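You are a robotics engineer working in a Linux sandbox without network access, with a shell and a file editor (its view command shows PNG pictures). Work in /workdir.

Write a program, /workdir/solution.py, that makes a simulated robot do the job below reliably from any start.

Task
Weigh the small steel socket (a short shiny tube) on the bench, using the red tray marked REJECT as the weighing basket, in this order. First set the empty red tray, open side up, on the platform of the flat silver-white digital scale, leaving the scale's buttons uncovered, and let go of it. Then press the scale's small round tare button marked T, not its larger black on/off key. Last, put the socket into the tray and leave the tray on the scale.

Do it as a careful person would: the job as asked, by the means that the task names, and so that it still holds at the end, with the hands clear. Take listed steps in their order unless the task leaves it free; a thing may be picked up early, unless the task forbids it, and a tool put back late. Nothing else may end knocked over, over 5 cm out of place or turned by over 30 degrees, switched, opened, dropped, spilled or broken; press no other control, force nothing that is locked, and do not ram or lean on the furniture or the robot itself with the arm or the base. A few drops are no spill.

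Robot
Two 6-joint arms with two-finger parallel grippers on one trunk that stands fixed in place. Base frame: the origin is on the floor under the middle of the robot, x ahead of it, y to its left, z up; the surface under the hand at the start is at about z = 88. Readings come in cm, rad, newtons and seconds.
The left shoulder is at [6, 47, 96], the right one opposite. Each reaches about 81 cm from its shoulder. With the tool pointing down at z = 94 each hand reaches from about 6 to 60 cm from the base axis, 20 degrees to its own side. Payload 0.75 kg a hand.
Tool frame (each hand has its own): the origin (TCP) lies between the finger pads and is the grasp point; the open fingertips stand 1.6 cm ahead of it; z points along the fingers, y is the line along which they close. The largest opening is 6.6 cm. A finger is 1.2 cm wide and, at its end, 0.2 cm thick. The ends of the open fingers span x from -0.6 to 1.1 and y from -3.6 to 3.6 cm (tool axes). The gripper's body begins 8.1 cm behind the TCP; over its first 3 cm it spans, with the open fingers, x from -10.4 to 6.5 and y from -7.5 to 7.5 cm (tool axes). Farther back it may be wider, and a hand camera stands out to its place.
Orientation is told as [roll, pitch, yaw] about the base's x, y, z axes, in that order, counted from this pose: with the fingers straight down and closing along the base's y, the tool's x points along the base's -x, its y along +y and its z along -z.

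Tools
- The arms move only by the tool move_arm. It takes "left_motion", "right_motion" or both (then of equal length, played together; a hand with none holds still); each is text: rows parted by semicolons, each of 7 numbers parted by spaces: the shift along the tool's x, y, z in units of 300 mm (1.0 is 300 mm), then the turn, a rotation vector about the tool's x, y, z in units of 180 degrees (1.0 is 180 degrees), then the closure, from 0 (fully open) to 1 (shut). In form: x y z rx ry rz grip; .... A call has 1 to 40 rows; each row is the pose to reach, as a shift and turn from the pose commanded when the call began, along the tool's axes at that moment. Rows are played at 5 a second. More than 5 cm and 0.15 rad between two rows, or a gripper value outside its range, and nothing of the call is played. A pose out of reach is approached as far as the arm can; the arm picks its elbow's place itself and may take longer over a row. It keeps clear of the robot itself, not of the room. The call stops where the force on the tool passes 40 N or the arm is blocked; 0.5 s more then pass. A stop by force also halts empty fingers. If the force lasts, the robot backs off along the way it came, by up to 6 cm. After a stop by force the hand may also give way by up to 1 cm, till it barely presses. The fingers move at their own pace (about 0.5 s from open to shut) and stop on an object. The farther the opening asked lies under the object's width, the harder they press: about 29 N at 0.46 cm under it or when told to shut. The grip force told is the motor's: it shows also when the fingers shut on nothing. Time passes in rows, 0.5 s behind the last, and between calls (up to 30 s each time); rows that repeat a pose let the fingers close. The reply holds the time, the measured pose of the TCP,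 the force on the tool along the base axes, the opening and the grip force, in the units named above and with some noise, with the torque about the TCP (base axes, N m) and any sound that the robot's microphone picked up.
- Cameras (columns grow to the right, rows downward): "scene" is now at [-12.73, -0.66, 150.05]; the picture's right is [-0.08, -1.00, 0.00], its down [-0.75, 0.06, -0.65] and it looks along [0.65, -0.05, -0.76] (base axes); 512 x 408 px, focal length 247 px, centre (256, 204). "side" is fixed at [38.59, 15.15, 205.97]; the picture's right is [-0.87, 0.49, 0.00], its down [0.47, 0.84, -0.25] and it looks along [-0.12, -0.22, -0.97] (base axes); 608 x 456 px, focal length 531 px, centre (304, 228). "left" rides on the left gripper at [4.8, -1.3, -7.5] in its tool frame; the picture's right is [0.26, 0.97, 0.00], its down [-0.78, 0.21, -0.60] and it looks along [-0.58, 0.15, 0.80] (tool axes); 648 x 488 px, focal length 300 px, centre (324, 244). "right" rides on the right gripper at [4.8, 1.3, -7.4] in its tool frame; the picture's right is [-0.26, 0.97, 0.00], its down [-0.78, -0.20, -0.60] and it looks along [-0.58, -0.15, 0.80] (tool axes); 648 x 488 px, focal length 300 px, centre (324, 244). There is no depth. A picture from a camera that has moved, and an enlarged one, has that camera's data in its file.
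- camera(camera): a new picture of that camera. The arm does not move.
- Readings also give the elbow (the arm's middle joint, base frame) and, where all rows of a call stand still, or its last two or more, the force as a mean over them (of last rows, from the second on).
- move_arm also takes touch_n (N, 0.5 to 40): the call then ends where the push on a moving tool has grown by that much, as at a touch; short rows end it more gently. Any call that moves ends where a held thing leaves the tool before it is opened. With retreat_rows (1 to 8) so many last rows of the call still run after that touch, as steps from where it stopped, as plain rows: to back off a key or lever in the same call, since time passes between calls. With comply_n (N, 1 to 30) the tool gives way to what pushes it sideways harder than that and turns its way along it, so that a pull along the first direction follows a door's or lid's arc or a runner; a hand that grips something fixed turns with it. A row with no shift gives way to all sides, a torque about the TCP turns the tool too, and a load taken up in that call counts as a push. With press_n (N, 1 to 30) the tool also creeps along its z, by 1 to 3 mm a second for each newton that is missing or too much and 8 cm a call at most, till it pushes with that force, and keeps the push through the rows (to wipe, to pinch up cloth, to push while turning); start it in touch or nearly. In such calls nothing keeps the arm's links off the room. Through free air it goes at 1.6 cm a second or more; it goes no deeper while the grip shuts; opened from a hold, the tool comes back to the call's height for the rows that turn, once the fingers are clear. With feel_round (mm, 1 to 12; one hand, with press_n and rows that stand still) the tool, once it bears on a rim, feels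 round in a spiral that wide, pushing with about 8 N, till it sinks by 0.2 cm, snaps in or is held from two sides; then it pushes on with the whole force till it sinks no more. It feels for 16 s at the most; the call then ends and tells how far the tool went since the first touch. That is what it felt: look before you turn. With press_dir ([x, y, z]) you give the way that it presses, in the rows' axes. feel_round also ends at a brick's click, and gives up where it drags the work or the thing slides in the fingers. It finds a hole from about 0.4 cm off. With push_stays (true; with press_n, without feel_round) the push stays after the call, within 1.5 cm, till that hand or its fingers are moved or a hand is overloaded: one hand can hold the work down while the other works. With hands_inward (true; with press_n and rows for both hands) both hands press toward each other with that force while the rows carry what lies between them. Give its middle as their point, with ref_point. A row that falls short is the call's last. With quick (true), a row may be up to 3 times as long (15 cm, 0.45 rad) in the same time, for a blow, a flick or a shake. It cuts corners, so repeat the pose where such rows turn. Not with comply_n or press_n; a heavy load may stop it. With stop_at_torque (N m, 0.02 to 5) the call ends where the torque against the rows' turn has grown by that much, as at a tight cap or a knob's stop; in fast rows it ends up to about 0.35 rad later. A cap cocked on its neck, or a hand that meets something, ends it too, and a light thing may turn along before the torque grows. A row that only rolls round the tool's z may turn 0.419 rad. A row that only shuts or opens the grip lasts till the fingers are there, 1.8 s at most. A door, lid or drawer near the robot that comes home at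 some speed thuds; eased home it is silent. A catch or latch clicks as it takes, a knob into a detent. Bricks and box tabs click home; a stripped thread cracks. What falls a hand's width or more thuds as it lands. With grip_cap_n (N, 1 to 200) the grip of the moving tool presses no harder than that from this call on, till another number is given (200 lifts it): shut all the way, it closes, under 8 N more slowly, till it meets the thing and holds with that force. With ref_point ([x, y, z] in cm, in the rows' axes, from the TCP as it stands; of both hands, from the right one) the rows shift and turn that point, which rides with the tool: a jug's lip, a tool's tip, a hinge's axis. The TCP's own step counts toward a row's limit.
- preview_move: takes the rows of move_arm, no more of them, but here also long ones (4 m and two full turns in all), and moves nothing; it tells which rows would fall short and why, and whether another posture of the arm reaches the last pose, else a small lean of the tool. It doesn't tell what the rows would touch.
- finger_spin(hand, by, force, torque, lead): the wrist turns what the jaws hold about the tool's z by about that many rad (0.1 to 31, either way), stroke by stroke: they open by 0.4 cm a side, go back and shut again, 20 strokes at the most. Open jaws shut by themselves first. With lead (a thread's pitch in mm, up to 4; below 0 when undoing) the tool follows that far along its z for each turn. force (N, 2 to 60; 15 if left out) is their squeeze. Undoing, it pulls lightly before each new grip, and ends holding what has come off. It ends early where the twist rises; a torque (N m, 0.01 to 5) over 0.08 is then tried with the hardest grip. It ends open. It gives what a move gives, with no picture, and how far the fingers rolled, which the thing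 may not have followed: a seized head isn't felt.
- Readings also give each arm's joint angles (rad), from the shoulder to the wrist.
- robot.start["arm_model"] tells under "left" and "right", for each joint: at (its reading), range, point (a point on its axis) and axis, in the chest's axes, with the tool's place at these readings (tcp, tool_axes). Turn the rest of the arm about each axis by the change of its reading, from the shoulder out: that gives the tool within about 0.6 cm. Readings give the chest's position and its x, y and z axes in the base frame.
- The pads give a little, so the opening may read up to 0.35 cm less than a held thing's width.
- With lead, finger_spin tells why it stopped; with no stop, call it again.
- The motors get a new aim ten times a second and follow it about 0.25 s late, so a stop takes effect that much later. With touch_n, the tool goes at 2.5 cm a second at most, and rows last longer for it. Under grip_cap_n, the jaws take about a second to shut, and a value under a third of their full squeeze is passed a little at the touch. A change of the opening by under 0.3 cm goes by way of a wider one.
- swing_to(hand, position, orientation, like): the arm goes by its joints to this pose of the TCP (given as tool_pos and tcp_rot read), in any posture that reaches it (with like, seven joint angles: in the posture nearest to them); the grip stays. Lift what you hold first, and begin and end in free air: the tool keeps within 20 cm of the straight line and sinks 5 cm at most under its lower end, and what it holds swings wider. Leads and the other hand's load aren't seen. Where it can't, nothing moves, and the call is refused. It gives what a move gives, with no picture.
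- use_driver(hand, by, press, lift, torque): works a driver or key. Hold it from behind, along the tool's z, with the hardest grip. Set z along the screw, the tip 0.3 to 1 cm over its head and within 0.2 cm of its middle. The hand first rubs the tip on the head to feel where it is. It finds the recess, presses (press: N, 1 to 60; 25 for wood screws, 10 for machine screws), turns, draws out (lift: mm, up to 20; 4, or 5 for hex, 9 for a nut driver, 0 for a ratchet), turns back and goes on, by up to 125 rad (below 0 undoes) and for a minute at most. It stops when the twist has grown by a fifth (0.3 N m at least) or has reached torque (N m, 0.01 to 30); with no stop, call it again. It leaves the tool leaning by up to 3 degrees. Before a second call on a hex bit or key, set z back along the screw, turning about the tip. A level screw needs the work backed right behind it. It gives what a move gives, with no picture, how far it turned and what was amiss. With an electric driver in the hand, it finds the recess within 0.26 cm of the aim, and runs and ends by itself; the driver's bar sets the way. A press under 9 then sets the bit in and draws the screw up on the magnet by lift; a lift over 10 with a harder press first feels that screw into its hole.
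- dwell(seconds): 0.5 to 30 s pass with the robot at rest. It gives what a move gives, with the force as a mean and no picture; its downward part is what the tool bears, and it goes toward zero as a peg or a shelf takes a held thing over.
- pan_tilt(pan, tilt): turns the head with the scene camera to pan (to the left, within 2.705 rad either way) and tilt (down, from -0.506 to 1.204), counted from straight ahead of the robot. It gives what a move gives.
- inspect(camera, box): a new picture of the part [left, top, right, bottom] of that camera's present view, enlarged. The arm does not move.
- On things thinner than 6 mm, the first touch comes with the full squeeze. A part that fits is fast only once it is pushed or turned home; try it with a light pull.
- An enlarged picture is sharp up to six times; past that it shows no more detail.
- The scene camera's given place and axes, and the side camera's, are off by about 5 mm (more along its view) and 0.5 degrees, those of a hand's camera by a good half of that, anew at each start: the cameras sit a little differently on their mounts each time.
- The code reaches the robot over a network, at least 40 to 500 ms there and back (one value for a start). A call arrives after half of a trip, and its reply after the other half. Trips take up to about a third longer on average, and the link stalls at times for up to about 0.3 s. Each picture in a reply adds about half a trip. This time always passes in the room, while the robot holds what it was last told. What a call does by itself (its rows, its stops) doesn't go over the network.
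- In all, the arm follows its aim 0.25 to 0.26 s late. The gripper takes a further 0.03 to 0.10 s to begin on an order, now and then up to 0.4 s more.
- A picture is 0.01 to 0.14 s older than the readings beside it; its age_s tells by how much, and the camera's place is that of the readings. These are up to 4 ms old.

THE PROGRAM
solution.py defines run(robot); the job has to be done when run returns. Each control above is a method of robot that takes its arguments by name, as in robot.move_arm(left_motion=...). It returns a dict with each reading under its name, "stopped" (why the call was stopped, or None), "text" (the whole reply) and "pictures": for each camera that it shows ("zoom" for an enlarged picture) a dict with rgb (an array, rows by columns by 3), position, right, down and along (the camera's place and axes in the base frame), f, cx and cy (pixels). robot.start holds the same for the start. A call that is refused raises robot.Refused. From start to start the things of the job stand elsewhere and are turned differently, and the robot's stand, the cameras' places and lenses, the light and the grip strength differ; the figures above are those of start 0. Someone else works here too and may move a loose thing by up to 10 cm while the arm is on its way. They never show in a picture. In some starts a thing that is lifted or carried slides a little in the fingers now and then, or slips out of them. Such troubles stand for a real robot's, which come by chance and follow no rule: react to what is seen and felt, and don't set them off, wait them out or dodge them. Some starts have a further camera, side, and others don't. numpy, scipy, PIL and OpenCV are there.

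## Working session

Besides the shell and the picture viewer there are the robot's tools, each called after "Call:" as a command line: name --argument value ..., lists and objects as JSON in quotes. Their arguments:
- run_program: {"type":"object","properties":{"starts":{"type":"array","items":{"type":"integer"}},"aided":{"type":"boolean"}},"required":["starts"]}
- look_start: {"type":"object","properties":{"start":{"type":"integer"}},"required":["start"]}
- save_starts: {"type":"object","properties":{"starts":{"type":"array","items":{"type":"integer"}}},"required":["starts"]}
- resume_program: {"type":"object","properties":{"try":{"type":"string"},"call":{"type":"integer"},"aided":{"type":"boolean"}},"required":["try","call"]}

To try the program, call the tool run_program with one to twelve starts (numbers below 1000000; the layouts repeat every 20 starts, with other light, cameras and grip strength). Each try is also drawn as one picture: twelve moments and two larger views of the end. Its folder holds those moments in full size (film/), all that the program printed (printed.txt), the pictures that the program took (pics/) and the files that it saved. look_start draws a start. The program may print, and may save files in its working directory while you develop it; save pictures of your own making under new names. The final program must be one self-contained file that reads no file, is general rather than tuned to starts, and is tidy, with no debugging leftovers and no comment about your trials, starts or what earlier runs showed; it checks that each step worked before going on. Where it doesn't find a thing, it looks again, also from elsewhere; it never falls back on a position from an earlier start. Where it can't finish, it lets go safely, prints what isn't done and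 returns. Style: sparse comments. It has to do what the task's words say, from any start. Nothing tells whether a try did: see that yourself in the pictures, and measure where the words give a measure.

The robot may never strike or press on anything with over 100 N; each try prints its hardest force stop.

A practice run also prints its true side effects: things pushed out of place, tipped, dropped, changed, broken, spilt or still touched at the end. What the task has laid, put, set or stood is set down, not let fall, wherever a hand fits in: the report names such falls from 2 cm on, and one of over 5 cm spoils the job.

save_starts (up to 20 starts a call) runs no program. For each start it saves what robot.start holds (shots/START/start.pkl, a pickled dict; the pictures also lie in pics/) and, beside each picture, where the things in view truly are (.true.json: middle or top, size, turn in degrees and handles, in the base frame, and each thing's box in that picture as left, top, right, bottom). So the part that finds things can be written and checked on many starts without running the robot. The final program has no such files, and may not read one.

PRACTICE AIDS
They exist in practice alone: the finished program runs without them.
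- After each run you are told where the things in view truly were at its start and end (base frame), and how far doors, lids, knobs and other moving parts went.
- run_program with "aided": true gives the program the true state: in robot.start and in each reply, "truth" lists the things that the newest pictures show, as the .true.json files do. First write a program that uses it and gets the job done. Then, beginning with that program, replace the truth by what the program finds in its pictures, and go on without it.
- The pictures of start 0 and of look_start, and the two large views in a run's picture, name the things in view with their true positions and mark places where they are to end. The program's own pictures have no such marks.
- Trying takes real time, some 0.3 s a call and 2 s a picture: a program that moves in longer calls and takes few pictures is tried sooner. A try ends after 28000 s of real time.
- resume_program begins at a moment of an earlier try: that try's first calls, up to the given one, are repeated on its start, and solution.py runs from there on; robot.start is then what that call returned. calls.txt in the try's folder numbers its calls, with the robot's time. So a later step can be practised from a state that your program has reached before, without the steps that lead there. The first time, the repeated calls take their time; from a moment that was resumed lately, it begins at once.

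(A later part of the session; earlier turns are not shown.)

Call:
run_program --starts '[20,21,24,25,26,27,28,30]'

```text
start 20: the program ran to its end; ended at 101 s after 96 calls; force stops 0; side effects: none; picture: runs/009_start20/film.png
truly, at the start (base frame, cm): parts tray middle [35.5, 21.1, 90.5], turned 3.0 degrees; parts scale pan top [34.5, -17.5, 89.8], turned -90.0 degrees; parts scale tare button middle [21.6, -25.3, 89.9], slid to -0.0 (shut 0.0, open 0.2); socket middle [42.2, -51.7, 89.4], turned -105.0 degrees; parts scale middle [32.7, -17.5, 88.9], turned -90.0 degrees; scale power key middle [21.6, -9.7, 90.1], slid to -0.0 (shut 0.0, open 0.3); tester reset button middle [52.2, 18.0, 94.4], slid to -0.0 (shut 0.0, open 0.3); lid latch middle [60.0, 13.8, 101.2], turned to 0.0 degrees (shut 0.0, open 95.0); leak test button middle [52.2, 23.0, 94.4], slid to -0.0 (shut 0.0, open 0.3); calibration pallet middle [62.8, -32.5, 95.3], turned -90.0 degrees; tester power switch middle [47.4, 39.2, 90.8], turned to 40.0 degrees (shut -40.0, open 40.0)
truly, at the end (base frame, cm): parts tray middle [36.4, -14.6, 92.3], turned 0.0 degrees; parts scale pan top [34.5, -17.5, 89.8], turned -90.0 degrees; parts scale tare button middle [21.6, -25.3, 89.9], slid to -0.0 (shut 0.0, open 0.2); socket middle [33.5, -18.4, 91.6], turned -74.0 degrees; tester power switch middle [47.4, 39.2, 90.8], turned to 40.0 degrees (shut -40.0, open 40.0); cast housing middle [62.8, -65.0, 94.7], turned -90.0 degrees; parts scale middle [32.7, -17.5, 88.9], turned -90.0 degrees; leak test button middle [52.2, 23.0, 94.4], slid to -0.0 (shut 0.0, open 0.3)
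truly, parts that move: parts scale tare button slides from 0 (shut) to 2 (open) mm: -0 at the start, -0 to 1.8 on the way, -0 at the end; scale power key slides from 0 (shut) to 3 (open) mm: -0 at the start, -0 to -0 on the way, -0 at the end; tester reset button slides from 0 (shut) to 3 (open) mm: -0 at the start, -0 to -0 on the way, -0 at the end; lid latch turns from 0 (shut) to 95 (open) degrees: 0 at the start, 0 to 0 on the way, 0 at the end; leak test button slides from 0 (shut) to 3 (open) mm: -0 at the start, -0 to -0 on the way, -0 at the end; tester power switch turns from -40 (shut) to 40 (open) degrees: 40 at the start, 40 to 40 on the way, 40 at the end; leak tester lid turns from 0 (shut) to 100 (open) degrees: -0 at the start, -0 to -0 on the way, -0 at the end; probe plunger slides from 0 (shut) to 60 (open) mm: -0 at the start, -0 to -0 on the way, -0 at the end
Done: the tray is on the scale, the scale was tared and the socket is in the tray.

start 21: the program ran to its end; ended at 130 s after 93 calls; force stops 0; side effects: none; picture: runs/009_start21/film.png
truly, at the start (base frame, cm): parts tray middle [38.4, 22.5, 90.5], turned 10.0 degrees; parts scale pan top [39.5, -7.5, 89.8], turned -90.0 degrees; parts scale tare button middle [26.6, -15.3, 89.9], slid to -0.0 (shut 0.0, open 0.2); socket middle [28.6, -32.5, 89.4], turned 142.0 degrees; scale power key middle [26.6, 0.3, 90.1], slid to -0.0 (shut 0.0, open 0.3); parts scale middle [37.7, -7.5, 88.9], turned -90.0 degrees; tester reset button middle [57.2, 28.0, 94.4], slid to -0.0 (shut 0.0, open 0.3); leak test button middle [57.2, 33.0, 94.4], slid to -0.0 (shut 0.0, open 0.3); lid latch middle [65.0, 23.8, 101.2], turned to 0.0 degrees (shut 0.0, open 95.0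)
truly, at the end (base frame, cm): parts tray middle [41.4, -4.8, 92.3], turned 0.0 degrees; parts scale pan top [39.5, -7.5, 89.8], turned -90.0 degrees; parts scale tare button middle [26.6, -15.3, 89.9], slid to -0.0 (shut 0.0, open 0.2); socket middle [38.7, -7.4, 91.6], turned -170.0 degrees; tester power switch middle [52.4, 49.2, 90.8], turned to 40.0 degrees (shut -40.0, open 40.0); leak test button middle [57.2, 33.0, 94.4], slid to -0.0 (shut 0.0, open 0.3); setting block middle [58.0, -73.5, 89.0], turned -94.0 degrees; tester reset button middle [57.2, 28.0, 94.4], slid to -0.0 (shut 0.0, open 0.3)
truly, parts that move: parts scale tare button slides from 0 (shut) to 2 (open) mm: -0 at the start, -0 to 2 on the way, -0 at the end; scale power key slides from 0 (shut) to 3 (open) mm: -0 at the start, -0 to -0 on the way, -0 at the end; tester reset button slides from 0 (shut) to 3 (open) mm: -0 at the start, -0 to -0 on the way, -0 at the end; leak test button slides from 0 (shut) to 3 (open) mm: -0 at the start, -0 to -0 on the way, -0 at the end; lid latch turns from 0 (shut) to 95 (open) degrees: 0 at the start, 0 to 0 on the way, 0 at the end; tester power switch turns from -40 (shut) to 40 (open) degrees: 40 at the start, 40 to 40 on the way, 40 at the end; leak tester lid turns from 0 (shut) to 100 (open) degrees: -0 at the start, -0 to -0 on the way, -0 at the end
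Done: the tray is on the scale, the scale was tared and the socket is in the tray.

start 24: the program ran to its end; ended at 121 s after 107 calls; force stops 0; side effects: none; picture: runs/009_start24/film.png
truly, at the start (base frame, cm): parts tray middle [39.3, 26.6, 90.5], turned 4.0 degrees; parts scale pan top [39.5, -7.5, 89.8], turned -90.0 degrees; parts scale tare button middle [26.6, -15.3, 89.9], slid to -0.0 (shut 0.0, open 0.2); socket middle [52.7, -35.2, 89.4], turned -127.0 degrees; scale power key middle [26.6, 0.3, 90.1], slid to -0.0 (shut 0.0, open 0.3); parts scale middle [37.7, -7.5, 88.9], turned -90.0 degrees; tester reset button middle [57.2, 28.0, 94.4], slid to -0.0 (shut 0.0, open 0.3); leak test button middle [57.2, 33.0, 94.4], slid to -0.0 (shut 0.0, open 0.3); lid latch middle [65.0, 23.8, 101.2], turned to 0.0 degrees (shut 0.0, open 95.0)
truly, at the end (base frame, cm): parts tray middle [41.2, -4.8, 92.3], turned 0.0 degrees; parts scale pan top [39.5, -7.5, 89.8], turned -90.0 degrees; parts scale tare button middle [26.6, -15.3, 89.9], slid to -0.0 (shut 0.0, open 0.2); socket middle [38.8, -7.6, 91.6], turned -75.0 degrees; tester power switch middle [52.4, 49.2, 90.8], turned to 40.0 degrees (shut -40.0, open 40.0); leak test button middle [57.2, 33.0, 94.4], slid to -0.0 (shut 0.0, open 0.3); setting block middle [58.0, -73.5, 89.0], turned -94.0 degrees
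truly, parts that move: parts scale tare button slides from 0 (shut) to 2 (open) mm: -0 at the start, -0 to 2 on the way, -0 at the end; scale power key slides from 0 (shut) to 3 (open) mm: -0 at the start, -0 to -0 on the way, -0 at the end; tester reset button slides from 0 (shut) to 3 (open) mm: -0 at the start, -0 to -0 on the way, -0 at the end; leak test button slides from 0 (shut) to 3 (open) mm: -0 at the start, -0 to -0 on the way, -0 at the end; lid latch turns from 0 (shut) to 95 (open) degrees: 0 at the start, 0 to 0 on the way, 0 at the end; tester power switch turns from -40 (shut) to 40 (open) degrees: 40 at the start, 40 to 40 on the way, 40 at the end; leak tester lid turns from 0 (shut) to 100 (open) degrees: -0 at the start, -0 to -0 on the way, -0 at the end; probe plunger slides from 0 (shut) to 60 (open) mm: -0 at the start, -0 to -0 on the way, -0 at the end
Done: the tray is on the scale, the scale was tared and the socket is in the tray.

start 25: the program ran to its end; ended at 106 s after 95 calls; force stops 0; side effects: none; picture: runs/009_start25/film.png
truly, at the start (base frame, cm): parts tray middle [37.3, 16.5, 90.5], turned 86.0 degrees; parts scale pan top [39.5, -12.5, 89.8], turned -90.0 degrees; parts scale tare button middle [26.6, -20.3, 89.9], slid to -0.0 (shut 0.0, open 0.2); socket middle [43.1, -37.2, 89.4], turned 28.0 degrees; scale power key middle [26.6, -4.7, 90.1], slid to -0.0 (shut 0.0, open 0.3); parts scale middle [37.7, -12.5, 88.9], turned -90.0 degrees; tester reset button middle [57.2, 23.0, 94.4], slid to -0.0 (shut 0.0, open 0.3); leak test button middle [57.2, 28.0, 94.4], slid to -0.0 (shut 0.0, open 0.3); lid latch middle [65.0, 18.8, 101.2], turned to 0.0 degrees (shut 0.0, open 95.0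)
truly, at the end (base frame, cm): parts tray middle [41.4, -9.9, 92.3], turned 90.0 degrees; parts scale pan top [39.5, -12.5, 89.8], turned -90.0 degrees; parts scale tare button middle [26.6, -20.3, 89.9], slid to -0.0 (shut 0.0, open 0.2); socket middle [39.7, -11.8, 91.6], turned 55.0 degrees; tester power switch middle [52.4, 44.2, 90.8], turned to 40.0 degrees (shut -40.0, open 40.0); leak test button middle [57.2, 28.0, 94.4], slid to -0.0 (shut 0.0, open 0.3)
truly, parts that move: parts scale tare button slides from 0 (shut) to 2 (open) mm: -0 at the start, -0 to 2 on the way, -0 at the end; scale power key slides from 0 (shut) to 3 (open) mm: -0 at the start, -0 to -0 on the way, -0 at the end; tester reset button slides from 0 (shut) to 3 (open) mm: -0 at the start, -0 to -0 on the way, -0 at the end; leak test button slides from 0 (shut) to 3 (open) mm: -0 at the start, -0 to -0 on the way, -0 at the end; lid latch turns from 0 (shut) to 95 (open) degrees: 0 at the start, 0 to 0 on the way, 0 at the end; tester power switch turns from -40 (shut) to 40 (open) degrees: 40 at the start, 40 to 40 on the way, 40 at the end; leak tester lid turns from 0 (shut) to 100 (open) degrees: -0 at the start, -0 to -0 on the way, -0 at the end; probe plunger slides from 0 (shut) to 60 (open) mm: -0 at the start, -0 to -0 on the way, -0 at the end
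Done: the tray is on the scale, the scale was tared and the socket is in the tray.

start 26: the program ran to its end; ended at 206 s after 191 calls; force stops 0; side effects: none; picture: runs/009_start26/film.png
truly, at the start (base frame, cm): parts tray middle [44.4, 24.2, 90.5], turned 17.0 degrees; parts scale pan top [44.5, -7.5, 89.8], turned -90.0 degrees; parts scale tare button middle [31.6, -15.3, 89.9], slid to -0.0 (shut 0.0, open 0.2); socket middle [46.9, -25.0, 89.4], turned -138.0 degrees; scale power key middle [31.6, 0.3, 90.1], slid to -0.0 (shut 0.0, open 0.3); parts scale middle [42.7, -7.5, 88.9], turned -90.0 degrees; tester reset button middle [62.2, 28.0, 94.4], slid to -0.0 (shut 0.0, open 0.3); leak test button middle [62.2, 33.0, 94.4], slid to -0.0 (shut 0.0, open 0.3); lid latch middle [70.0, 23.8, 101.2], turned to 0.0 degrees (shut 0.0, open 95.0)
truly, at the end (base frame, cm): parts tray middle [46.4, -4.7, 92.3], turned 0.0 degrees; parts scale pan top [44.5, -7.5, 89.8], turned -90.0 degrees; parts scale tare button middle [31.6, -15.3, 89.9], slid to -0.0 (shut 0.0, open 0.2); socket middle [44.7, -8.4, 91.0], turned -47.0 degrees; tester power switch middle [57.4, 49.2, 90.8], turned to 40.0 degrees (shut -40.0, open 40.0)
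truly, parts that move: parts scale tare button slides from 0 (shut) to 2 (open) mm: -0 at the start, -0 to 2 on the way, -0 at the end; scale power key slides from 0 (shut) to 3 (open) mm: -0 at the start, -0 to -0 on the way, -0 at the end; tester reset button slides from 0 (shut) to 3 (open) mm: -0 at the start, -0 to -0 on the way, -0 at the end; leak test button slides from 0 (shut) to 3 (open) mm: -0 at the start, -0 to -0 on the way, -0 at the end; lid latch turns from 0 (shut) to 95 (open) degrees: 0 at the start, 0 to 0 on the way, 0 at the end; tester power switch turns from -40 (shut) to 40 (open) degrees: 40 at the start, 40 to 40 on the way, 40 at the end; leak tester lid turns from 0 (shut) to 100 (open) degrees: -0 at the start, -0 to -0 on the way, -0 at the end
Done: the tray is on the scale, the scale was tared and the socket is in the tray.

start 27: the program ran to its end; ended at 107 s after 93 calls; force stops 0; side effects: none; picture: runs/009_start27/film.png
truly, at the start (base frame, cm): parts tray middle [33.6, 23.0, 90.5], turned 13.0 degrees; parts scale pan top [34.5, -12.5, 89.8], turned -90.0 degrees; parts scale tare button middle [21.6, -20.3, 89.9], slid to -0.0 (shut 0.0, open 0.2); socket middle [47.8, -41.5, 89.4], turned 124.0 degrees; scale power key middle [21.6, -4.7, 90.1], slid to -0.0 (shut 0.0, open 0.3); parts scale middle [32.7, -12.5, 88.9], turned -90.0 degrees; tester reset button middle [52.2, 23.0, 94.4], slid to -0.0 (shut 0.0, open 0.3); lid latch middle [60.0, 18.8, 101.2], turned to 0.0 degrees (shut 0.0, open 95.0); leak test button middle [52.2, 28.0, 94.4], slid to -0.0 (shut 0.0, open 0.3); calibration pallet middle [62.8, -27.5, 95.3], turned -90.0 degrees
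truly, at the end (base frame, cm): parts tray middle [36.4, -9.6, 92.3], turned 0.0 degrees; parts scale pan top [34.5, -12.5, 89.8], turned -90.0 degrees; parts scale tare button middle [21.6, -20.3, 89.9], slid to -0.0 (shut 0.0, open 0.2); socket middle [34.4, -14.6, 91.6], turned 168.0 degrees; tester power switch middle [47.4, 44.2, 90.8], turned to 40.0 degrees (shut -40.0, open 40.0); cast housing middle [62.8, -60.0, 94.7], turned -90.0 degrees; leak test button middle [52.2, 28.0, 94.4], slid to -0.0 (shut 0.0, open 0.3); setting block middle [53.0, -78.5, 89.0], turned -94.0 degrees
truly, parts that move: parts scale tare button slides from 0 (shut) to 2 (open) mm: -0 at the start, -0 to 2 on the way, -0 at the end; scale power key slides from 0 (shut) to 3 (open) mm: -0 at the start, -0 to -0 on the way, -0 at the end; tester reset button slides from 0 (shut) to 3 (open) mm: -0 at the start, -0 to -0 on the way, -0 at the end; lid latch turns from 0 (shut) to 95 (open) degrees: 0 at the start, 0 to 0 on the way, 0 at the end; leak test button slides from 0 (shut) to 3 (open) mm: -0 at the start, -0 to -0 on the way, -0 at the end; tester power switch turns from -40 (shut) to 40 (open) degrees: 40 at the start, 40 to 40 on the way, 40 at the end; leak tester lid turns from 0 (shut) to 100 (open) degrees: -0 at the start, -0 to -0 on the way, -0 at the end; probe plunger slides from 0 (shut) to 60 (open) mm: -0 at the start, -0 to -0 on the way, -0 at the end
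Done: the tray is on the scale, the scale was tared and the socket is in the tray.

start 28: the program ran to its end; ended at 109 s after 97 calls; force stops 0; side effects: none; picture: runs/009_start28/film.png
truly, at the start (base frame, cm): parts tray middle [41.6, 16.3, 90.5], turned 85.0 degrees; parts scale pan top [44.5, -12.5, 89.8], turned -90.0 degrees; parts scale tare button middle [31.6, -20.3, 89.9], slid to -0.0 (shut 0.0, open 0.2); socket middle [47.6, -30.4, 89.4], turned -39.0 degrees; scale power key middle [31.6, -4.7, 90.1], slid to -0.0 (shut 0.0, open 0.3); parts scale middle [42.7, -12.5, 88.9], turned -90.0 degrees; tester reset button middle [62.2, 23.0, 94.4], slid to -0.0 (shut 0.0, open 0.3); leak test button middle [62.2, 28.0, 94.4], slid to -0.0 (shut 0.0, open 0.3); lid latch middle [70.0, 18.8, 101.2], turned to 0.0 degrees (shut 0.0, open 95.0)
truly, at the end (base frame, cm): parts tray middle [46.3, -9.4, 92.3], turned 90.0 degrees; parts scale pan top [44.5, -12.5, 89.8], turned -90.0 degrees; parts scale tare button middle [31.6, -20.3, 89.9], slid to -0.0 (shut 0.0, open 0.2); socket middle [43.8, -12.6, 91.6], turned -79.0 degrees; tester power switch middle [57.4, 44.2, 90.8], turned to 40.0 degrees (shut -40.0, open 40.0)
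truly, parts that move: parts scale tare button slides from 0 (shut) to 2 (open) mm: -0 at the start, -0 to 2 on the way, -0 at the end; scale power key slides from 0 (shut) to 3 (open) mm: -0 at the start, -0 to -0 on the way, -0 at the end; tester reset button slides from 0 (shut) to 3 (open) mm: -0 at the start, -0 to -0 on the way, -0 at the end; leak test button slides from 0 (shut) to 3 (open) mm: -0 at the start, -0 to -0 on the way, -0 at the end; lid latch turns from 0 (shut) to 95 (open) degrees: 0 at the start, 0 to 0 on the way, 0 at the end; tester power switch turns from -40 (shut) to 40 (open) degrees: 40 at the start, 40 to 40 on the way, 40 at the end; leak tester lid turns from 0 (shut) to 100 (open) degrees: -0 at the start, -0 to -0 on the way, -0 at the end
Done: the tray is on the scale, the scale was tared and the socket is in the tray.

start 30: the program ran to its end; ended at 105 s after 96 calls; force stops 0; side effects: none; picture: runs/009_start30/film.png
truly, at the start (base frame, cm): parts tray middle [34.1, 22.6, 90.5], turned -68.0 degrees; parts scale pan top [34.5, -7.5, 89.8], turned -90.0 degrees; parts scale tare button middle [21.6, -15.3, 89.9], slid to -0.0 (shut 0.0, open 0.2); socket middle [39.8, -24.7, 89.4], turned -171.0 degrees; scale power key middle [21.6, 0.3, 90.1], slid to -0.0 (shut 0.0, open 0.3); parts scale middle [32.7, -7.5, 88.9], turned -90.0 degrees; tester reset button middle [52.2, 28.0, 94.4], slid to -0.0 (shut 0.0, open 0.3); leak test button middle [52.2, 33.0, 94.4], slid to -0.0 (shut 0.0, open 0.3); lid latch middle [60.0, 23.8, 101.2], turned to 0.0 degrees (shut 0.0, open 95.0)
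truly, at the end (base frame, cm): parts tray middle [36.3, -4.8, 92.3], turned -90.0 degrees; parts scale pan top [34.5, -7.5, 89.8], turned -90.0 degrees; parts scale tare button middle [21.6, -15.3, 89.9], slid to -0.0 (shut 0.0, open 0.2); socket middle [34.6, -7.4, 91.6], turned 177.0 degrees; tester power switch middle [47.4, 49.2, 90.8], turned to 40.0 degrees (shut -40.0, open 40.0); leak test button middle [52.2, 33.0, 94.4], slid to -0.0 (shut 0.0, open 0.3); tester reset button middle [52.2, 28.0, 94.4], slid to -0.0 (shut 0.0, open 0.3); setting block middle [53.0, -73.5, 89.0], turned -94.0 degrees; cast housing middle [62.8, -55.0, 94.7], turned -90.0 degrees
truly, parts that move: parts scale tare button slides from 0 (shut) to 2 (open) mm: -0 at the start, -0 to 2 on the way, -0 at the end; scale power key slides from 0 (shut) to 3 (open) mm: -0 at the start, -0 to -0 on the way, -0 at the end; tester reset button slides from 0 (shut) to 3 (open) mm: -0 at the start, -0 to -0 on the way, -0 at the end; leak test button slides from 0 (shut) to 3 (open) mm: -0 at the start, -0 to -0 on the way, -0 at the end; lid latch turns from 0 (shut) to 95 (open) degrees: 0 at the start, 0 to 0 on the way, 0 at the end; tester power switch turns from -40 (shut) to 40 (open) degrees: 40 at the start, 40 to 40 on the way, 40 at the end; leak tester lid turns from 0 (shut) to 100 (open) degrees: -0 at the start, -0 to -0 on the way, -0 at the end; probe plunger slides from 0 (shut) to 60 (open) mm: -0 at the start, -0 to -0 on the way, -0 at the end
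Done: the tray is on the scale, the scale was tared and the socket is in the tray.
```

```bash
cd /workdir && python3 brief.py 009 | sed 's/ | in:l[0-9.]* False [0-9.]*//g; s/ tilt [0-9.]*//g'
```

```text
009_start20 Fmax 30| Poff [-0.97 36.02 -1.8 ] free 17.83 yaw 2.91 | gaps [ 0.86 -0.12 0.87 -0.11] | gaps [ 0.02 -0.1 0.05 -0.07] | Poff [-0.11 0.17 0.08] free 1.92 yaw -0.11 | T | on:u0.59 88.00 True 0.08 | u0.86 | h20 | u0.85 | u0.78 | u0.56 | down 0.16 | Poff [-0.11 0.17 0.09] free 1.91 yaw -0.10 | in:u0.81 True 0.00
009_start21 Fmax 22| Poff [-3.06 27.4 -1.79] free 8.16 yaw 9.58 | gaps [ 0.55 0. 0.52 -0.04] | Poff [-0.22 -0.14 0.17] free 1.77 yaw -0.24 | T | on:u0.61 88.00 True 0.29 | u0.90 | h0 | u0.84 | u0.82 | u0.63 | down 0.05 | Poff [-0.22 -0.14 0.17] free 1.77 yaw -0.23 | in:u0.86 True 0.00
009_start24 Fmax 22| Poff [-2.16 31.47 -1.78] free 12.96 yaw 4.16 | !#11 wall False [-0.78  0.05] 1.00 | Poff [-1.78 24.68 -1.79] free 6.58 yaw 3.20 | gaps [ 0.04 -0.07 0.06 -0.05] | Poff [-0.31 -0.13 0.08] free 1.67 yaw -0.39 | T | on:u0.52 88.00 True 0.06 | u0.79 | h10 | u0.79 | u0.74 | u0.61 | down -0.08 | Poff [-0.32 -0.14 0.07] free 1.67 yaw -0.30 | in:u0.79 True 0.00
009_start25 Fmax 28| Poff [-4.22 26.41 -1.77] free 9.14 yaw -3.87 | gaps [ 0.56 -0.05 0.55 -0.06] | Poff [-0.21 -0.21 0.16] free 1.75 yaw -0.48 | T | on:u0.62 88.00 True 0.05 | u0.60 | h20 | u0.83 | u0.70 | u0.58 | down -0.10 | Poff [-0.19 -0.21 0.15] free 1.76 yaw -0.49 | in:u0.78 True 0.00
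009_start26 Fmax 27| Poff [-2.05 29.11 -1.78] free 9.79 yaw 17.01 | gaps [0.18 0.11 0.17 0.1 ] | Poff [-0.11 -0.04 0.11] free 1.93 yaw -0.03 | T | on:u0.58 89.80 True 0.31 | on:u0.52 88.00 True 0.03 | u0.78 | h60 | u0.87 | u0.79 | u0.76 | !#51 STOP  row 7 (right hand): the held thing left the tool; the commanded pose is now the | Poff [-0.11 -0.04 0.12] free 1.93 yaw -0.05 | on:u0.58 89.80 True 0.31 | on:l0.69 88.00 True 0.06 | l0.76 | h38 | l0.66 | l0.66 | l0.59 | l0.72 | l0.77 | l0.76 | Poff [-0.12 -0.05 0.12] free 1.91 yaw -0.10 | on:u0.58 89.80 True 0.30 | on:l0.69 88.00 True 0.06 | l0.75 | h39 | l0.74 | l0.77 | l0.72 | l0.74 | l0.74 | l0.72 | down 1.24 | down 0.52 | Poff [-0.12 -0.04 0.13] free 1.91 yaw -0.05 | in:l0.65 True 0.35
009_start27 Fmax 22| Poff [-2.89 32.95 -1.81] free 13.23 yaw 13.27 | gaps [0.07 0.05 0.11 0.09] | Poff [-0.05 0.08 0.04] free 1.99 yaw 0.06 | T | on:u0.63 88.00 True 0.07 | u0.74 | h-20 | u0.78 | u0.73 | u0.51 | down 0.51 | Poff [-0.09 0.1 0.08] free 1.94 yaw 0.08 | in:u0.88 True 0.00
009_start28 Fmax 34| Poff [-4.85 26.17 -1.81] free 8.98 yaw -4.71 | gaps [ 1.07 -0.19 1.08 -0.19] | gaps [ 0.17 -0.13 0.19 -0.12] | Poff [-0.13 0.3 0.05] free 1.83 yaw -0.44 | T | on:u0.58 88.00 True 0.04 | u0.80 | h60 | u0.90 | u0.85 | u0.81 | down 0.03 | Poff [-0.12 0.3 0.04] free 1.84 yaw -0.43 | in:u0.84 True 0.00
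009_start30 Fmax 22| Poff [-2.39 27.48 -1.78] free 8.47 yaw 22.26 | gaps [ 0.34 -0.15 0.35 -0.13] | Poff [-0.17 -0.04 0.05] free 1.83 yaw -0.25 | T | on:u0.67 88.00 True 0.10 | u0.73 | h70 | u0.71 | u0.67 | u0.76 | down 0.04 | Poff [-0.17 -0.05 0.05] free 1.82 yaw -0.29 | in:u0.85 True 0.00
```

```bash
cd /workdir && ls && wc -l src/* && cat runs/009_start26/out.txt | cut -c1-220
```

```text
__pycache__
brief.py
build.py
camerr.py
core.py
dev.py
devwrap.txt
li.py
lib0.py
lm.py
mont.py
pics
runs
shots
solution.py
src
src_v1
start0
summ.py
t1.py
t10.py
t11.py
t2.py
t3.py
t4.py
t5.py
t6.py
t7.py
t8.py
t9.py
x_lie.py
  154 src/a_base.py
  108 src/b_tray.py
   66 src/c_scale.py
   37 src/d1_round.py
  154 src/d2_socket.py
  158 src/e_rig.py
  387 src/f_job.py
 1064 total
3s #-1 left to [ 26.  54. 113.] lag [-0.27  0.04 -0.37] F (-1.10 -2.30 -1.20) open 6.60 None None
7s #-1 right to [ 26. -54. 113.] lag [-0.01  0.01 -0.31] F (-7.90 2.50 -9.20) open 6.60 None None
8s #1 mount [ 0.49  0.1  -0.99] ([ 0.49  0.1  -0.99] 0.00)
8s #2 mount [ 0.1   0.05 -0.23] ([ 0.1   0.05 -0.23] 0.00)
8s #4 tray ([45.02 23.56 93.12] [-0.5 -0.1 17. ]) [30 30 30 30]
8s #4 trim -0.09 [0.47 0.22 0.  ]
8s #6 tray ([44.8  24.02 93.02] [-0.  0. 17.]) [30 30 30 30]
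8s #8 scale [42.93 -7.89 89.8 ] -0.06 15.69 [1.77 2.41]
8s #8 placed? off [-2.05 29.11 -1.78] free 9.79 yaw 17.01 tilt 0.01
13s #8 left to [ 41.22  35.78 105.  ] lag [-0.33  0.37  0.06] F (-10.30 6.00 -5.10) open 6.60 None None
14s #8 left to [ 41.22  35.78 100.21] lag [-0.02 -0.05  0.77] F (2.60 -0.50 6.90) open 6.60 None None
14s #9 tray ([44.79 24.01 93.02] [-0.   0.  16.9]) [26 30 30 30]
14s #10 wall True [ 0.56 -0.02] 1.00
16s #10 left to [41.06 36.37 95.95] lag [-0.06 -0.23  0.97] F (1.10 -1.90 7.10) open 6.60 None None
16s #11 tray ([44.78 24.01 93.03] [ 0.   0.  16.9]) [24 23 30 30]
16s #12 wall True [-0.26 -0.01] 1.00
20s #12 left to [41.17 36.28 90.91] lag [ 0.17 -0.27  0.73] F (2.40 -2.30 6.20) open 6.60 None None
20s #13 tray ([44.83 24.02 92.98] [-0.  -0.  16.9]) [30 12 30 30]
22s #13 left to [41.17 36.28 90.91] lag [ 0.08 -0.16  0.51] F (1.50 -0.50 5.50) open 0.39 None None
22s #14 tray ([44.9  24.14 92.97] [-0.  -0.  17.3]) [30  9 30 30]
25s #14 left to [40.23 36.09 95.23] lag [-0.51 -0.11 -1.04] F (2.70 -1.80 -11.70) open 0.39 None None
25s #15 tray ([43.4  24.08 96.48] [-3.2  0.6 17.3]) [30  7 30 30]
26s #15 left to [40.24 36.14 96.74] lag [-0.39  0.08 -1.33] F (0.90 1.30 -12.80) open 0.39 None None
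26s #16 tray ([43.45 24.14 96.94] [ 0.4  0.2 17.3]) [30  8 30 30]
30s #16 left to [45.76 24.52 96.51] lag [-0.32  0.3  -0.42] F (-12.20 10.10 -6.00) open 0.39 None None
30s #17 tray ([45.43 12.26 97.94] [-0.9 -1.6  0.3]) [30  9 30 30]
35s #17 left to [47.19  7.18 95.54] lag [ 0.01  0.41 -0.42] F (-14.70 20.20 -6.00) open 0.39 None None
35s #18 tray ([46.89 -5.17 96.42] [ 0.6  0.2 -1.3]) [30  4 30 30]
37s #19 left to [46.88  7.29 94.7 ] lag [0.08 0.13 0.02] F (3.40 -4.50 4.20) open 0.39 None None
37s #20 tray ([46.96 -5.31 96.21] [-0.3  0.2  0.3]) [29  4 30 30]
40s #20 left to [46.83  7.55 93.11] lag [ 0.02 -0.01  0.33] F (1.70 -2.10 4.40) open 0.39 None None
40s #21 tray ([46.77 -5.18 94.94] [-0.2  0.   0.1]) [30  4 30 30]
40s #21 gaps [0.18 0.11 0.17 0.1 ]
43s #21 left to [46.83  7.55 93.11] lag [-0.02  0.01  0.24] F (1.20 -3.20 1.00) open 6.60 None None
45s #21 left to [ 46.83   7.55 104.  ] lag [ 0.18 -0.11 -1.89] F (-3.80 4.40 -9.70) open 6.60 None None
49s #21 left to [ 26.  54. 113.] lag [-0.03 -0.14 -0.58] F (-3.70 -2.20 -10.90) open 6.60 None None
49s #23 tray ([46.72 -5.1  94.91] [-0.3  0.1 -0. ]) [30 30 30 30]
49s #25 scale [42.93 -7.86 89.8 ] 0.02 15.70 [1.81 2.41]
49s #25 placed? off [-0.11 -0.04  0.11] free 1.93 yaw -0.03 tilt 0.30
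54s #25 right to [ 28.72 -15.66 105.  ] lag [-0.29 -0.49  0.24] F (-4.60 -11.20 -3.90) open 0.00 None None
55s #25 right to [ 28.72 -15.66 100.25] lag [-0.2  -0.1   0.81] F (0.40 0.30 6.30) open 0.00 None None
55s #27 tare [ 30.7  -14.45  89.93] ([ 30.52 -14.45  90.1 ] 0.88 0.72)
57s #27 right to [ 29.32 -14.36  95.05] lag [-0.15 -0.03  0.85] F (1.30 1.50 5.90) open 0.00 None None
57s #29 tare [ 30.78 -14.74  89.98] ([ 30.57 -14.7   90.1 ] 0.88 0.98)
58s #29 right to [ 30.62 -14.7   92.62] lag [-0.26  0.2   0.76] F (0.00 2.30 5.50) open 0.00 None None
58s #31 tare [ 30.88 -14.89  89.97] ([ 30.63 -14.84  90.1 ] 0.87 1.07)
60s #31 right to [ 31.11 -15.09  91.9 ] lag [-0.14  0.18  0.75] F (0.10 2.40 6.80) open 0.00 None None
62s #31 right to [ 30.99 -15.07  89.7 ] lag [0.12 0.2  1.91] F (-1.60 -2.90 -1.20) open 0.00 stopped in row 7 (right hand): the force on the tool changed by as much as was asked; the commanded pose now l click
64s #31 right to [ 27.76 -14.89 100.11] lag [ 0.23 -0.34 -0.87] F (0.90 1.10 -8.70) open 0.00 None None
65s #31 right to [ 27.76 -14.89 105.  ] lag [ 0.27 -0.12 -0.84] F (1.00 1.40 -6.70) open 0.00 None None
68s #31 right to [ 26. -54. 113.] lag [-0.04 -0.12  0.22] F (-6.90 3.70 -10.70) open 0.00 None None
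68s #33 tray ([46.73 -5.1  94.92] [-0.3  0.1  0. ]) [30 30 30 30]
68s #35 scale [42.93 -7.86 89.8 ] 0.05 15.71 [1.81 2.41]
68s #35 placed? off [-0.1  -0.04  0.12] free 1.93 yaw -0.04 tilt 0.30
68s #36 in tray? <l [ 44.77 -17.59  91.12] y0 z1.040 s0.53> False 1.00
68s #36 in tray? <l [ 45.96 -17.59  91.12] y-0 z1.040 s0.52> False 1.00
68s #36 in tray? <l [ 43.54 -17.6   91.12] y-2 z1.008 s0.50> False 1.00
68s #36 in tray? <l [ 48.47 -17.59  91.12] y1 z1.008 s0.49> False 1.00
68s #36 in tray? <l [ 47.25 -17.6   91.12] y0 z0.992 s0.48> False 1.00
68s #36 in tray? <l [ 51.97 -17.59  91.12] y0 z0.992 s0.47> False 1.00
68s #41 on bench? <u [ 31.19 -15.5   90.8 ] y25 z1.016 s0.58> 89.80 True 0.31
68s #42 on bench? <u [ 47.31 -25.6   90.8 ] y44 z0.964 s0.52> 88.00 True 0.03
81s #43 right to [ 47.37 -25.49 105.  ] lag [ 0.1  -0.43 -0.04] F (-15.50 -7.40 -6.10) open 4.58 None None
82s #43 right to [ 47.37 -25.49  99.44] lag [ 0.17 -0.25  0.56] F (0.50 0.10 6.90) open 4.58 None None
82s #45 sight <u [ 46.86 -24.29  90.8 ] y42 z1.004 s0.78> <u [ 46.84 -24.31  90.86] y42 z1.000 s0.78>
82s #45 heading 60.00
84s #45 right to [ 46.74 -23.95  94.44] lag [-0.14 -0.23  0.29] F (2.10 -0.90 4.40) open 4.58 None None
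84s #47 sight <u [ 46.82 -24.59  90.86] y40 z1.008 s0.87> <u [ 46.79 -24.63  90.95] y40 z1.000 s0.87>
86s #47 right to [ 46.99 -24.29  92.8 ] lag [-0.1   0.    0.35] F (0.90 2.30 6.00) open 4.58 None None
86s #49 sight <u [ 46.78 -24.75  90.95] y43 z1.004 s0.79> <u [ 46.76 -24.77  90.99] y43 z1.000 s0.79>
88s #49 right to [ 46.92 -24.66  90.27] lag [-0.09  0.16  0.43] F (2.20 1.00 6.40) open 4.58 None None
88s #51 sight <u [ 46.76 -24.9   90.99] y43 z0.999 s0.76> <u [ 46.77 -24.89  90.98] y43 z1.000 s0.76>
88s #51 miss [ 0.25 -0.14  0.03]
91s #51 right to [ 46.92 -24.66  90.27] lag [-0.1   0.14  0.3 ] F (3.20 2.00 7.50) open 1.77 None None
93s #51 right to [ 46.92 -24.66  99.27] lag [-0.02  0.06 -1.69] F (0.80 -0.10 -8.80) open 1.77 None None
95s #51 right to [44.29 -7.61 99.27] lag [  1.59 -10.41  -0.91] F (17.40 11.50 3.30) open 0.00 stopped in row 7 (right hand): the held thing left the tool; the commanded pose is now the measured one None
96s #51 right to [ 45.88 -18.02 104.  ] lag [-0.35 -0.29 -0.4 ] F (-0.20 1.30 -7.30) open 0.00 None None
100s #51 right to [ 26. -54. 113.] lag [-0.37 -0.37 -0.5 ] F (1.40 0.80 -7.10) open 0.00 None None
100s #53 tray ([46.72 -5.09 94.92] [-0.3  0.1  0. ]) [30 30 30 30]
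100s #55 scale [42.93 -7.86 89.8 ] 0.06 15.71 [1.81 2.4 ]
100s #55 placed? off [-0.11 -0.04  0.12] free 1.93 yaw -0.05 tilt 0.28
100s #56 in tray? <l [ 43.64 -17.61  91.12] y-2 z0.993 s0.53> False 1.00
100s #56 in tray? <l [ 46.11 -17.59  91.12] y-0 z1.040 s0.51> False 1.00
100s #56 in tray? <l [ 44.74 -17.62  91.12] y0 z1.007 s0.51> False 1.00
100s #56 in tray? <l [ 47.39 -17.6   91.12] y1 z1.008 s0.49> False 1.00
100s #56 in tray? <l [ 48.96 -17.59  91.12] y-0 z1.028 s0.49> False 1.00
100s #56 in tray? <l [ 51.49 -17.59  91.12] y0 z0.987 s0.48> False 1.00
100s #58 on bench? <u [ 31.19 -15.49  90.8 ] y25 z1.017 s0.58> 89.80 True 0.31
100s #70 on bench? <l [ 49.2  -23.87  88.92] y38 z1.010 s0.69> 88.00 True 0.06
119s #71 right to [ 49.29 -23.79 105.  ] lag [-0.6  -0.68  1.55] F (-15.10 -8.40 -7.70) open 4.55 None None
120s #71 right to [ 49.29 -23.79  98.91] lag [-0.15 -0.29  1.82] F (1.00 0.80 5.50) open 4.55 None None
120s #73 sight <l [ 48.76 -22.63  88.92] y39 z1.031 s0.76> <l [ 48.59 -22.76  89.45] y39 z1.000 s0.76>
120s #73 heading 38.62
125s #73 right to [ 48.85 -22.4   94.14] lag [ 0.11 -0.32  1.82] F (1.30 0.40 6.30) open 4.55 None None
125s #75 sight <l [ 48.46 -22.98  89.45] y32 z1.022 s0.66> <l [ 48.34 -23.05  89.74] y32 z1.000 s0.66>
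127s #75 right to [ 48.32 -22.64  92.42] lag [ 0.19 -0.2   1.77] F (2.70 1.40 6.20) open 4.55 None None
127s #77 sight <l [ 48.15 -23.19  89.74] y38 z1.036 s0.66> <l [ 47.95 -23.29  90.1 ] y38 z1.000 s0.66>
130s #77 right to [ 47.86 -23.01  90.29] lag [ 0.16 -0.06  1.93] F (2.50 1.10 5.40) open 4.55 None None
130s #79 sight <l [ 47.81 -23.39  90.1 ] y34 z0.924 s0.59> <l [ 48.11 -23.24  89.66] y34 z1.000 s0.59>
130s #79 miss [ 0.22 -0.19  1.56]
132s #79 right to [ 47.92 -23.21  90.69] lag [0.06 0.04 1.43] F (1.40 2.00 2.10) open 4.55 None None
132s #81 sight <l [ 48.32 -23.24  89.66] y39 z0.928 s0.72> <l [ 48.66 -23.08  89.2 ] y39 z1.000 s0.72>
132s #81 miss [-0.31 -0.35  2.04]
134s #81 right to [ 48.49 -23.21  90.7 ] lag [-0.17 -0.04  1.41] F (-14.20 -7.20 -2.20) open 4.55 None None
134s #83 sight <l [ 48.6  -23.15  89.2 ] y37 z1.004 s0.77> <l [ 48.58 -23.17  89.24] y37 z1.000 s0.77>
134s #83 miss [ 0.01 -0.09  1.92]
136s #83 right to [ 48.65 -23.2   90.62] lag [-0.18 -0.03  1.49] F (-13.40 -7.60 -2.50) open 4.55 None None
136s #85 sight <l [ 48.56 -23.17  89.24] y38 z0.993 s0.76> <l [ 48.61 -23.15  89.17] y38 z1.000 s0.76>
139s #85 right to [ 48.65 -23.2   90.62] lag [-0.1   0.01  1.48] F (-12.10 -5.60 -0.50) open 0.00 None None
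141s #85 right to [ 48.65 -23.2  104.  ] lag [-0.19 -0.22 -0.18] F (0.00 -0.30 -8.60) open 0.00 None None
145s #85 right to [ 26. -54. 113.] lag [-0.31 -0.4  -0.49] F (3.40 -1.20 -5.40) open 0.00 None None
145s #87 tray ([46.71 -5.09 94.92] [-0.3  0.1  0. ]) [30 30 30 30]
145s #89 scale [42.93 -7.85 89.8 ] 0.10 15.71 [1.8  2.41]
145s #89 placed? off [-0.12 -0.05  0.12] free 1.91 yaw -0.10 tilt 0.28
145s #90 in tray? <l [ 44.27 -17.61  91.12] y0 z1.009 s0.52> False 1.00
145s #90 in tray? <l [ 45.55 -17.6   91.12] y0 z1.019 s0.52> False 1.00
145s #90 in tray? <l [ 46.86 -17.61  91.12] y0 z1.012 s0.51> False 1.00
145s #90 in tray? <l [ 48.35 -17.59  91.12] y-0 z0.988 s0.50> False 1.00
145s #90 in tray? <l [ 52.2  -17.59  91.12] y-0 z0.994 s0.49> False 1.00
145s #90 in tray? <l [ 51.13 -17.6   91.12] y1 z0.997 s0.48> False 1.00
145s #93 on bench? <u [ 31.18 -15.49  90.8 ] y26 z1.018 s0.58> 89.80 True 0.30
145s #104 on bench? <l [ 49.2  -23.87  88.92] y38 z1.009 s0.69> 88.00 True 0.06
164s #105 right to [ 49.3  -23.79 105.  ] lag [-0.44 -0.71  1.56] F (-14.50 -8.50 -8.00) open 4.63 None None
165s #105 right to [ 49.3  -23.79  98.91] lag [-0.01 -0.51  2.  ] F (1.60 -0.90 5.00) open 4.63 None None
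165s #107 sight <l [ 48.77 -22.64  88.92] y40 z1.034 s0.75> <l [ 48.59 -22.8   89.52] y40 z1.000 s0.75>
165s #107 heading 39.55
170s #107 right to [ 48.69 -22.21  94.21] lag [ 0.07 -0.33  2.03] F (3.40 0.50 6.20) open 4.63 None None
170s #109 sight <l [ 48.47 -23.03  89.52] y39 z0.987 s0.74> <l [ 48.54 -22.99  89.34] y39 z1.000 s0.74>
173s #109 right to [ 48.57 -22.58  92.03] lag [-0.   -0.16  1.93] F (0.80 1.00 5.50) open 4.63 None None
173s #111 sight <l [ 48.52 -23.11  89.34] y38 z0.978 s0.77> <l [ 48.65 -23.04  89.1 ] y38 z1.000 s0.77>
176s #111 right to [ 48.75 -22.8   89.28] lag [0.09 0.06 1.92] F (1.60 1.50 5.90) open 4.63 None None
176s #113 sight <l [ 48.7  -23.12  89.1 ] y38 z0.963 s0.72> <l [ 48.93 -23.01  88.77] y38 z1.000 s0.72>
176s #113 miss [ 0.26 -0.26  1.42]
178s #113 right to [ 48.83 -23.08  89.66] lag [0.06 0.14 1.39] F (0.60 1.90 0.90) open 4.63 None None
178s #115 sight <l [ 48.94 -22.99  88.77] y38 z1.002 s0.74> <l [ 48.92 -23.    88.79] y38 z1.000 s0.74>
178s #115 miss [ 0.14 -0.06  1.27]
180s #115 right to [ 48.87 -23.13  89.54] lag [0.   0.16 1.47] F (-1.70 -0.60 2.40) open 4.63 None None
180s #117 sight <l [ 48.93 -22.99  88.79] y38 z1.001 s0.74> <l [ 48.92 -23.    88.8 ] y38 z1.000 s0.74>
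180s #117 miss [ 0.1  -0.05  1.23]
183s #117 right to [ 48.94 -23.14  89.51] lag [-0.05  0.14  1.49] F (-6.20 -2.70 1.60) open 4.63 None None
183s #119 sight <l [ 48.92 -22.97  88.8 ] y37 z0.981 s0.72> <l [ 49.03 -22.91  88.64] y37 z1.000 s0.72>
185s #119 right to [ 48.94 -23.14  89.51] lag [0.06 0.14 1.6 ] F (4.40 3.40 6.70) open 1.35 None None
188s #119 right to [ 48.94 -23.14  99.81] lag [-0.23 -0.13 -0.4 ] F (0.60 0.90 -9.50) open 1.25 None None
191s #119 right to [44.28 -7.61 99.81] lag [-0.35 -0.36  1.46] F (-15.10 -16.60 -8.40) open 1.25 None None
191s #120 tray ([46.7  -5.09 94.93] [-0.2  0.1 -0. ]) [15 30 30 30]
192s #120 right to [44.26 -7.6  95.31] lag [-0.16 -0.18  2.07] F (2.60 1.60 6.20) open 1.22 None None
195s #120 right to [44.26 -7.6  92.61] lag [ 0.04 -0.04  1.94] F (1.90 2.30 5.50) open 1.22 None None
195s #120 set down at 1.24
196s #120 right to [44.26 -7.6  92.01] lag [ 0.04 -0.05  1.95] F (1.50 2.10 5.30) open 1.22 None None
197s #120 right to [44.26 -7.6  92.61] lag [-0.   -0.07  1.22] F (-8.70 -8.40 -3.40) open 1.22 stopped in row 2 (right hand): the force on the tool changed by as much as was asked; the commanded pose now l None
197s #120 set down at 0.52
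198s #120 right to [44.26 -7.67 93.83] lag [ 0.01 -0.01  0.51] F (-13.30 -14.00 -3.20) open 3.20 None None
201s #120 right to [ 44.26  -7.67 104.  ] lag [ 0.05 -0.02  0.46] F (-17.60 -16.90 -10.60) open 3.20 None None
205s #120 right to [ 26. -54. 113.] lag [ 0.17 -0.03  0.13] F (-0.40 0.90 -8.10) open 3.20 None None
205s #122 tray ([46.71 -5.09 94.93] [-0.3  0.1 -0. ]) [30 30 30 30]
205s #124 scale [42.93 -7.86 89.8 ] 0.05 15.70 [1.8  2.41]
205s #124 placed? off [-0.12 -0.04  0.13] free 1.91 yaw -0.05 tilt 0.29
205s #125 in tray? <l [44.66 -8.62 91.12] y39 z0.967 s0.65> True 0.35
```

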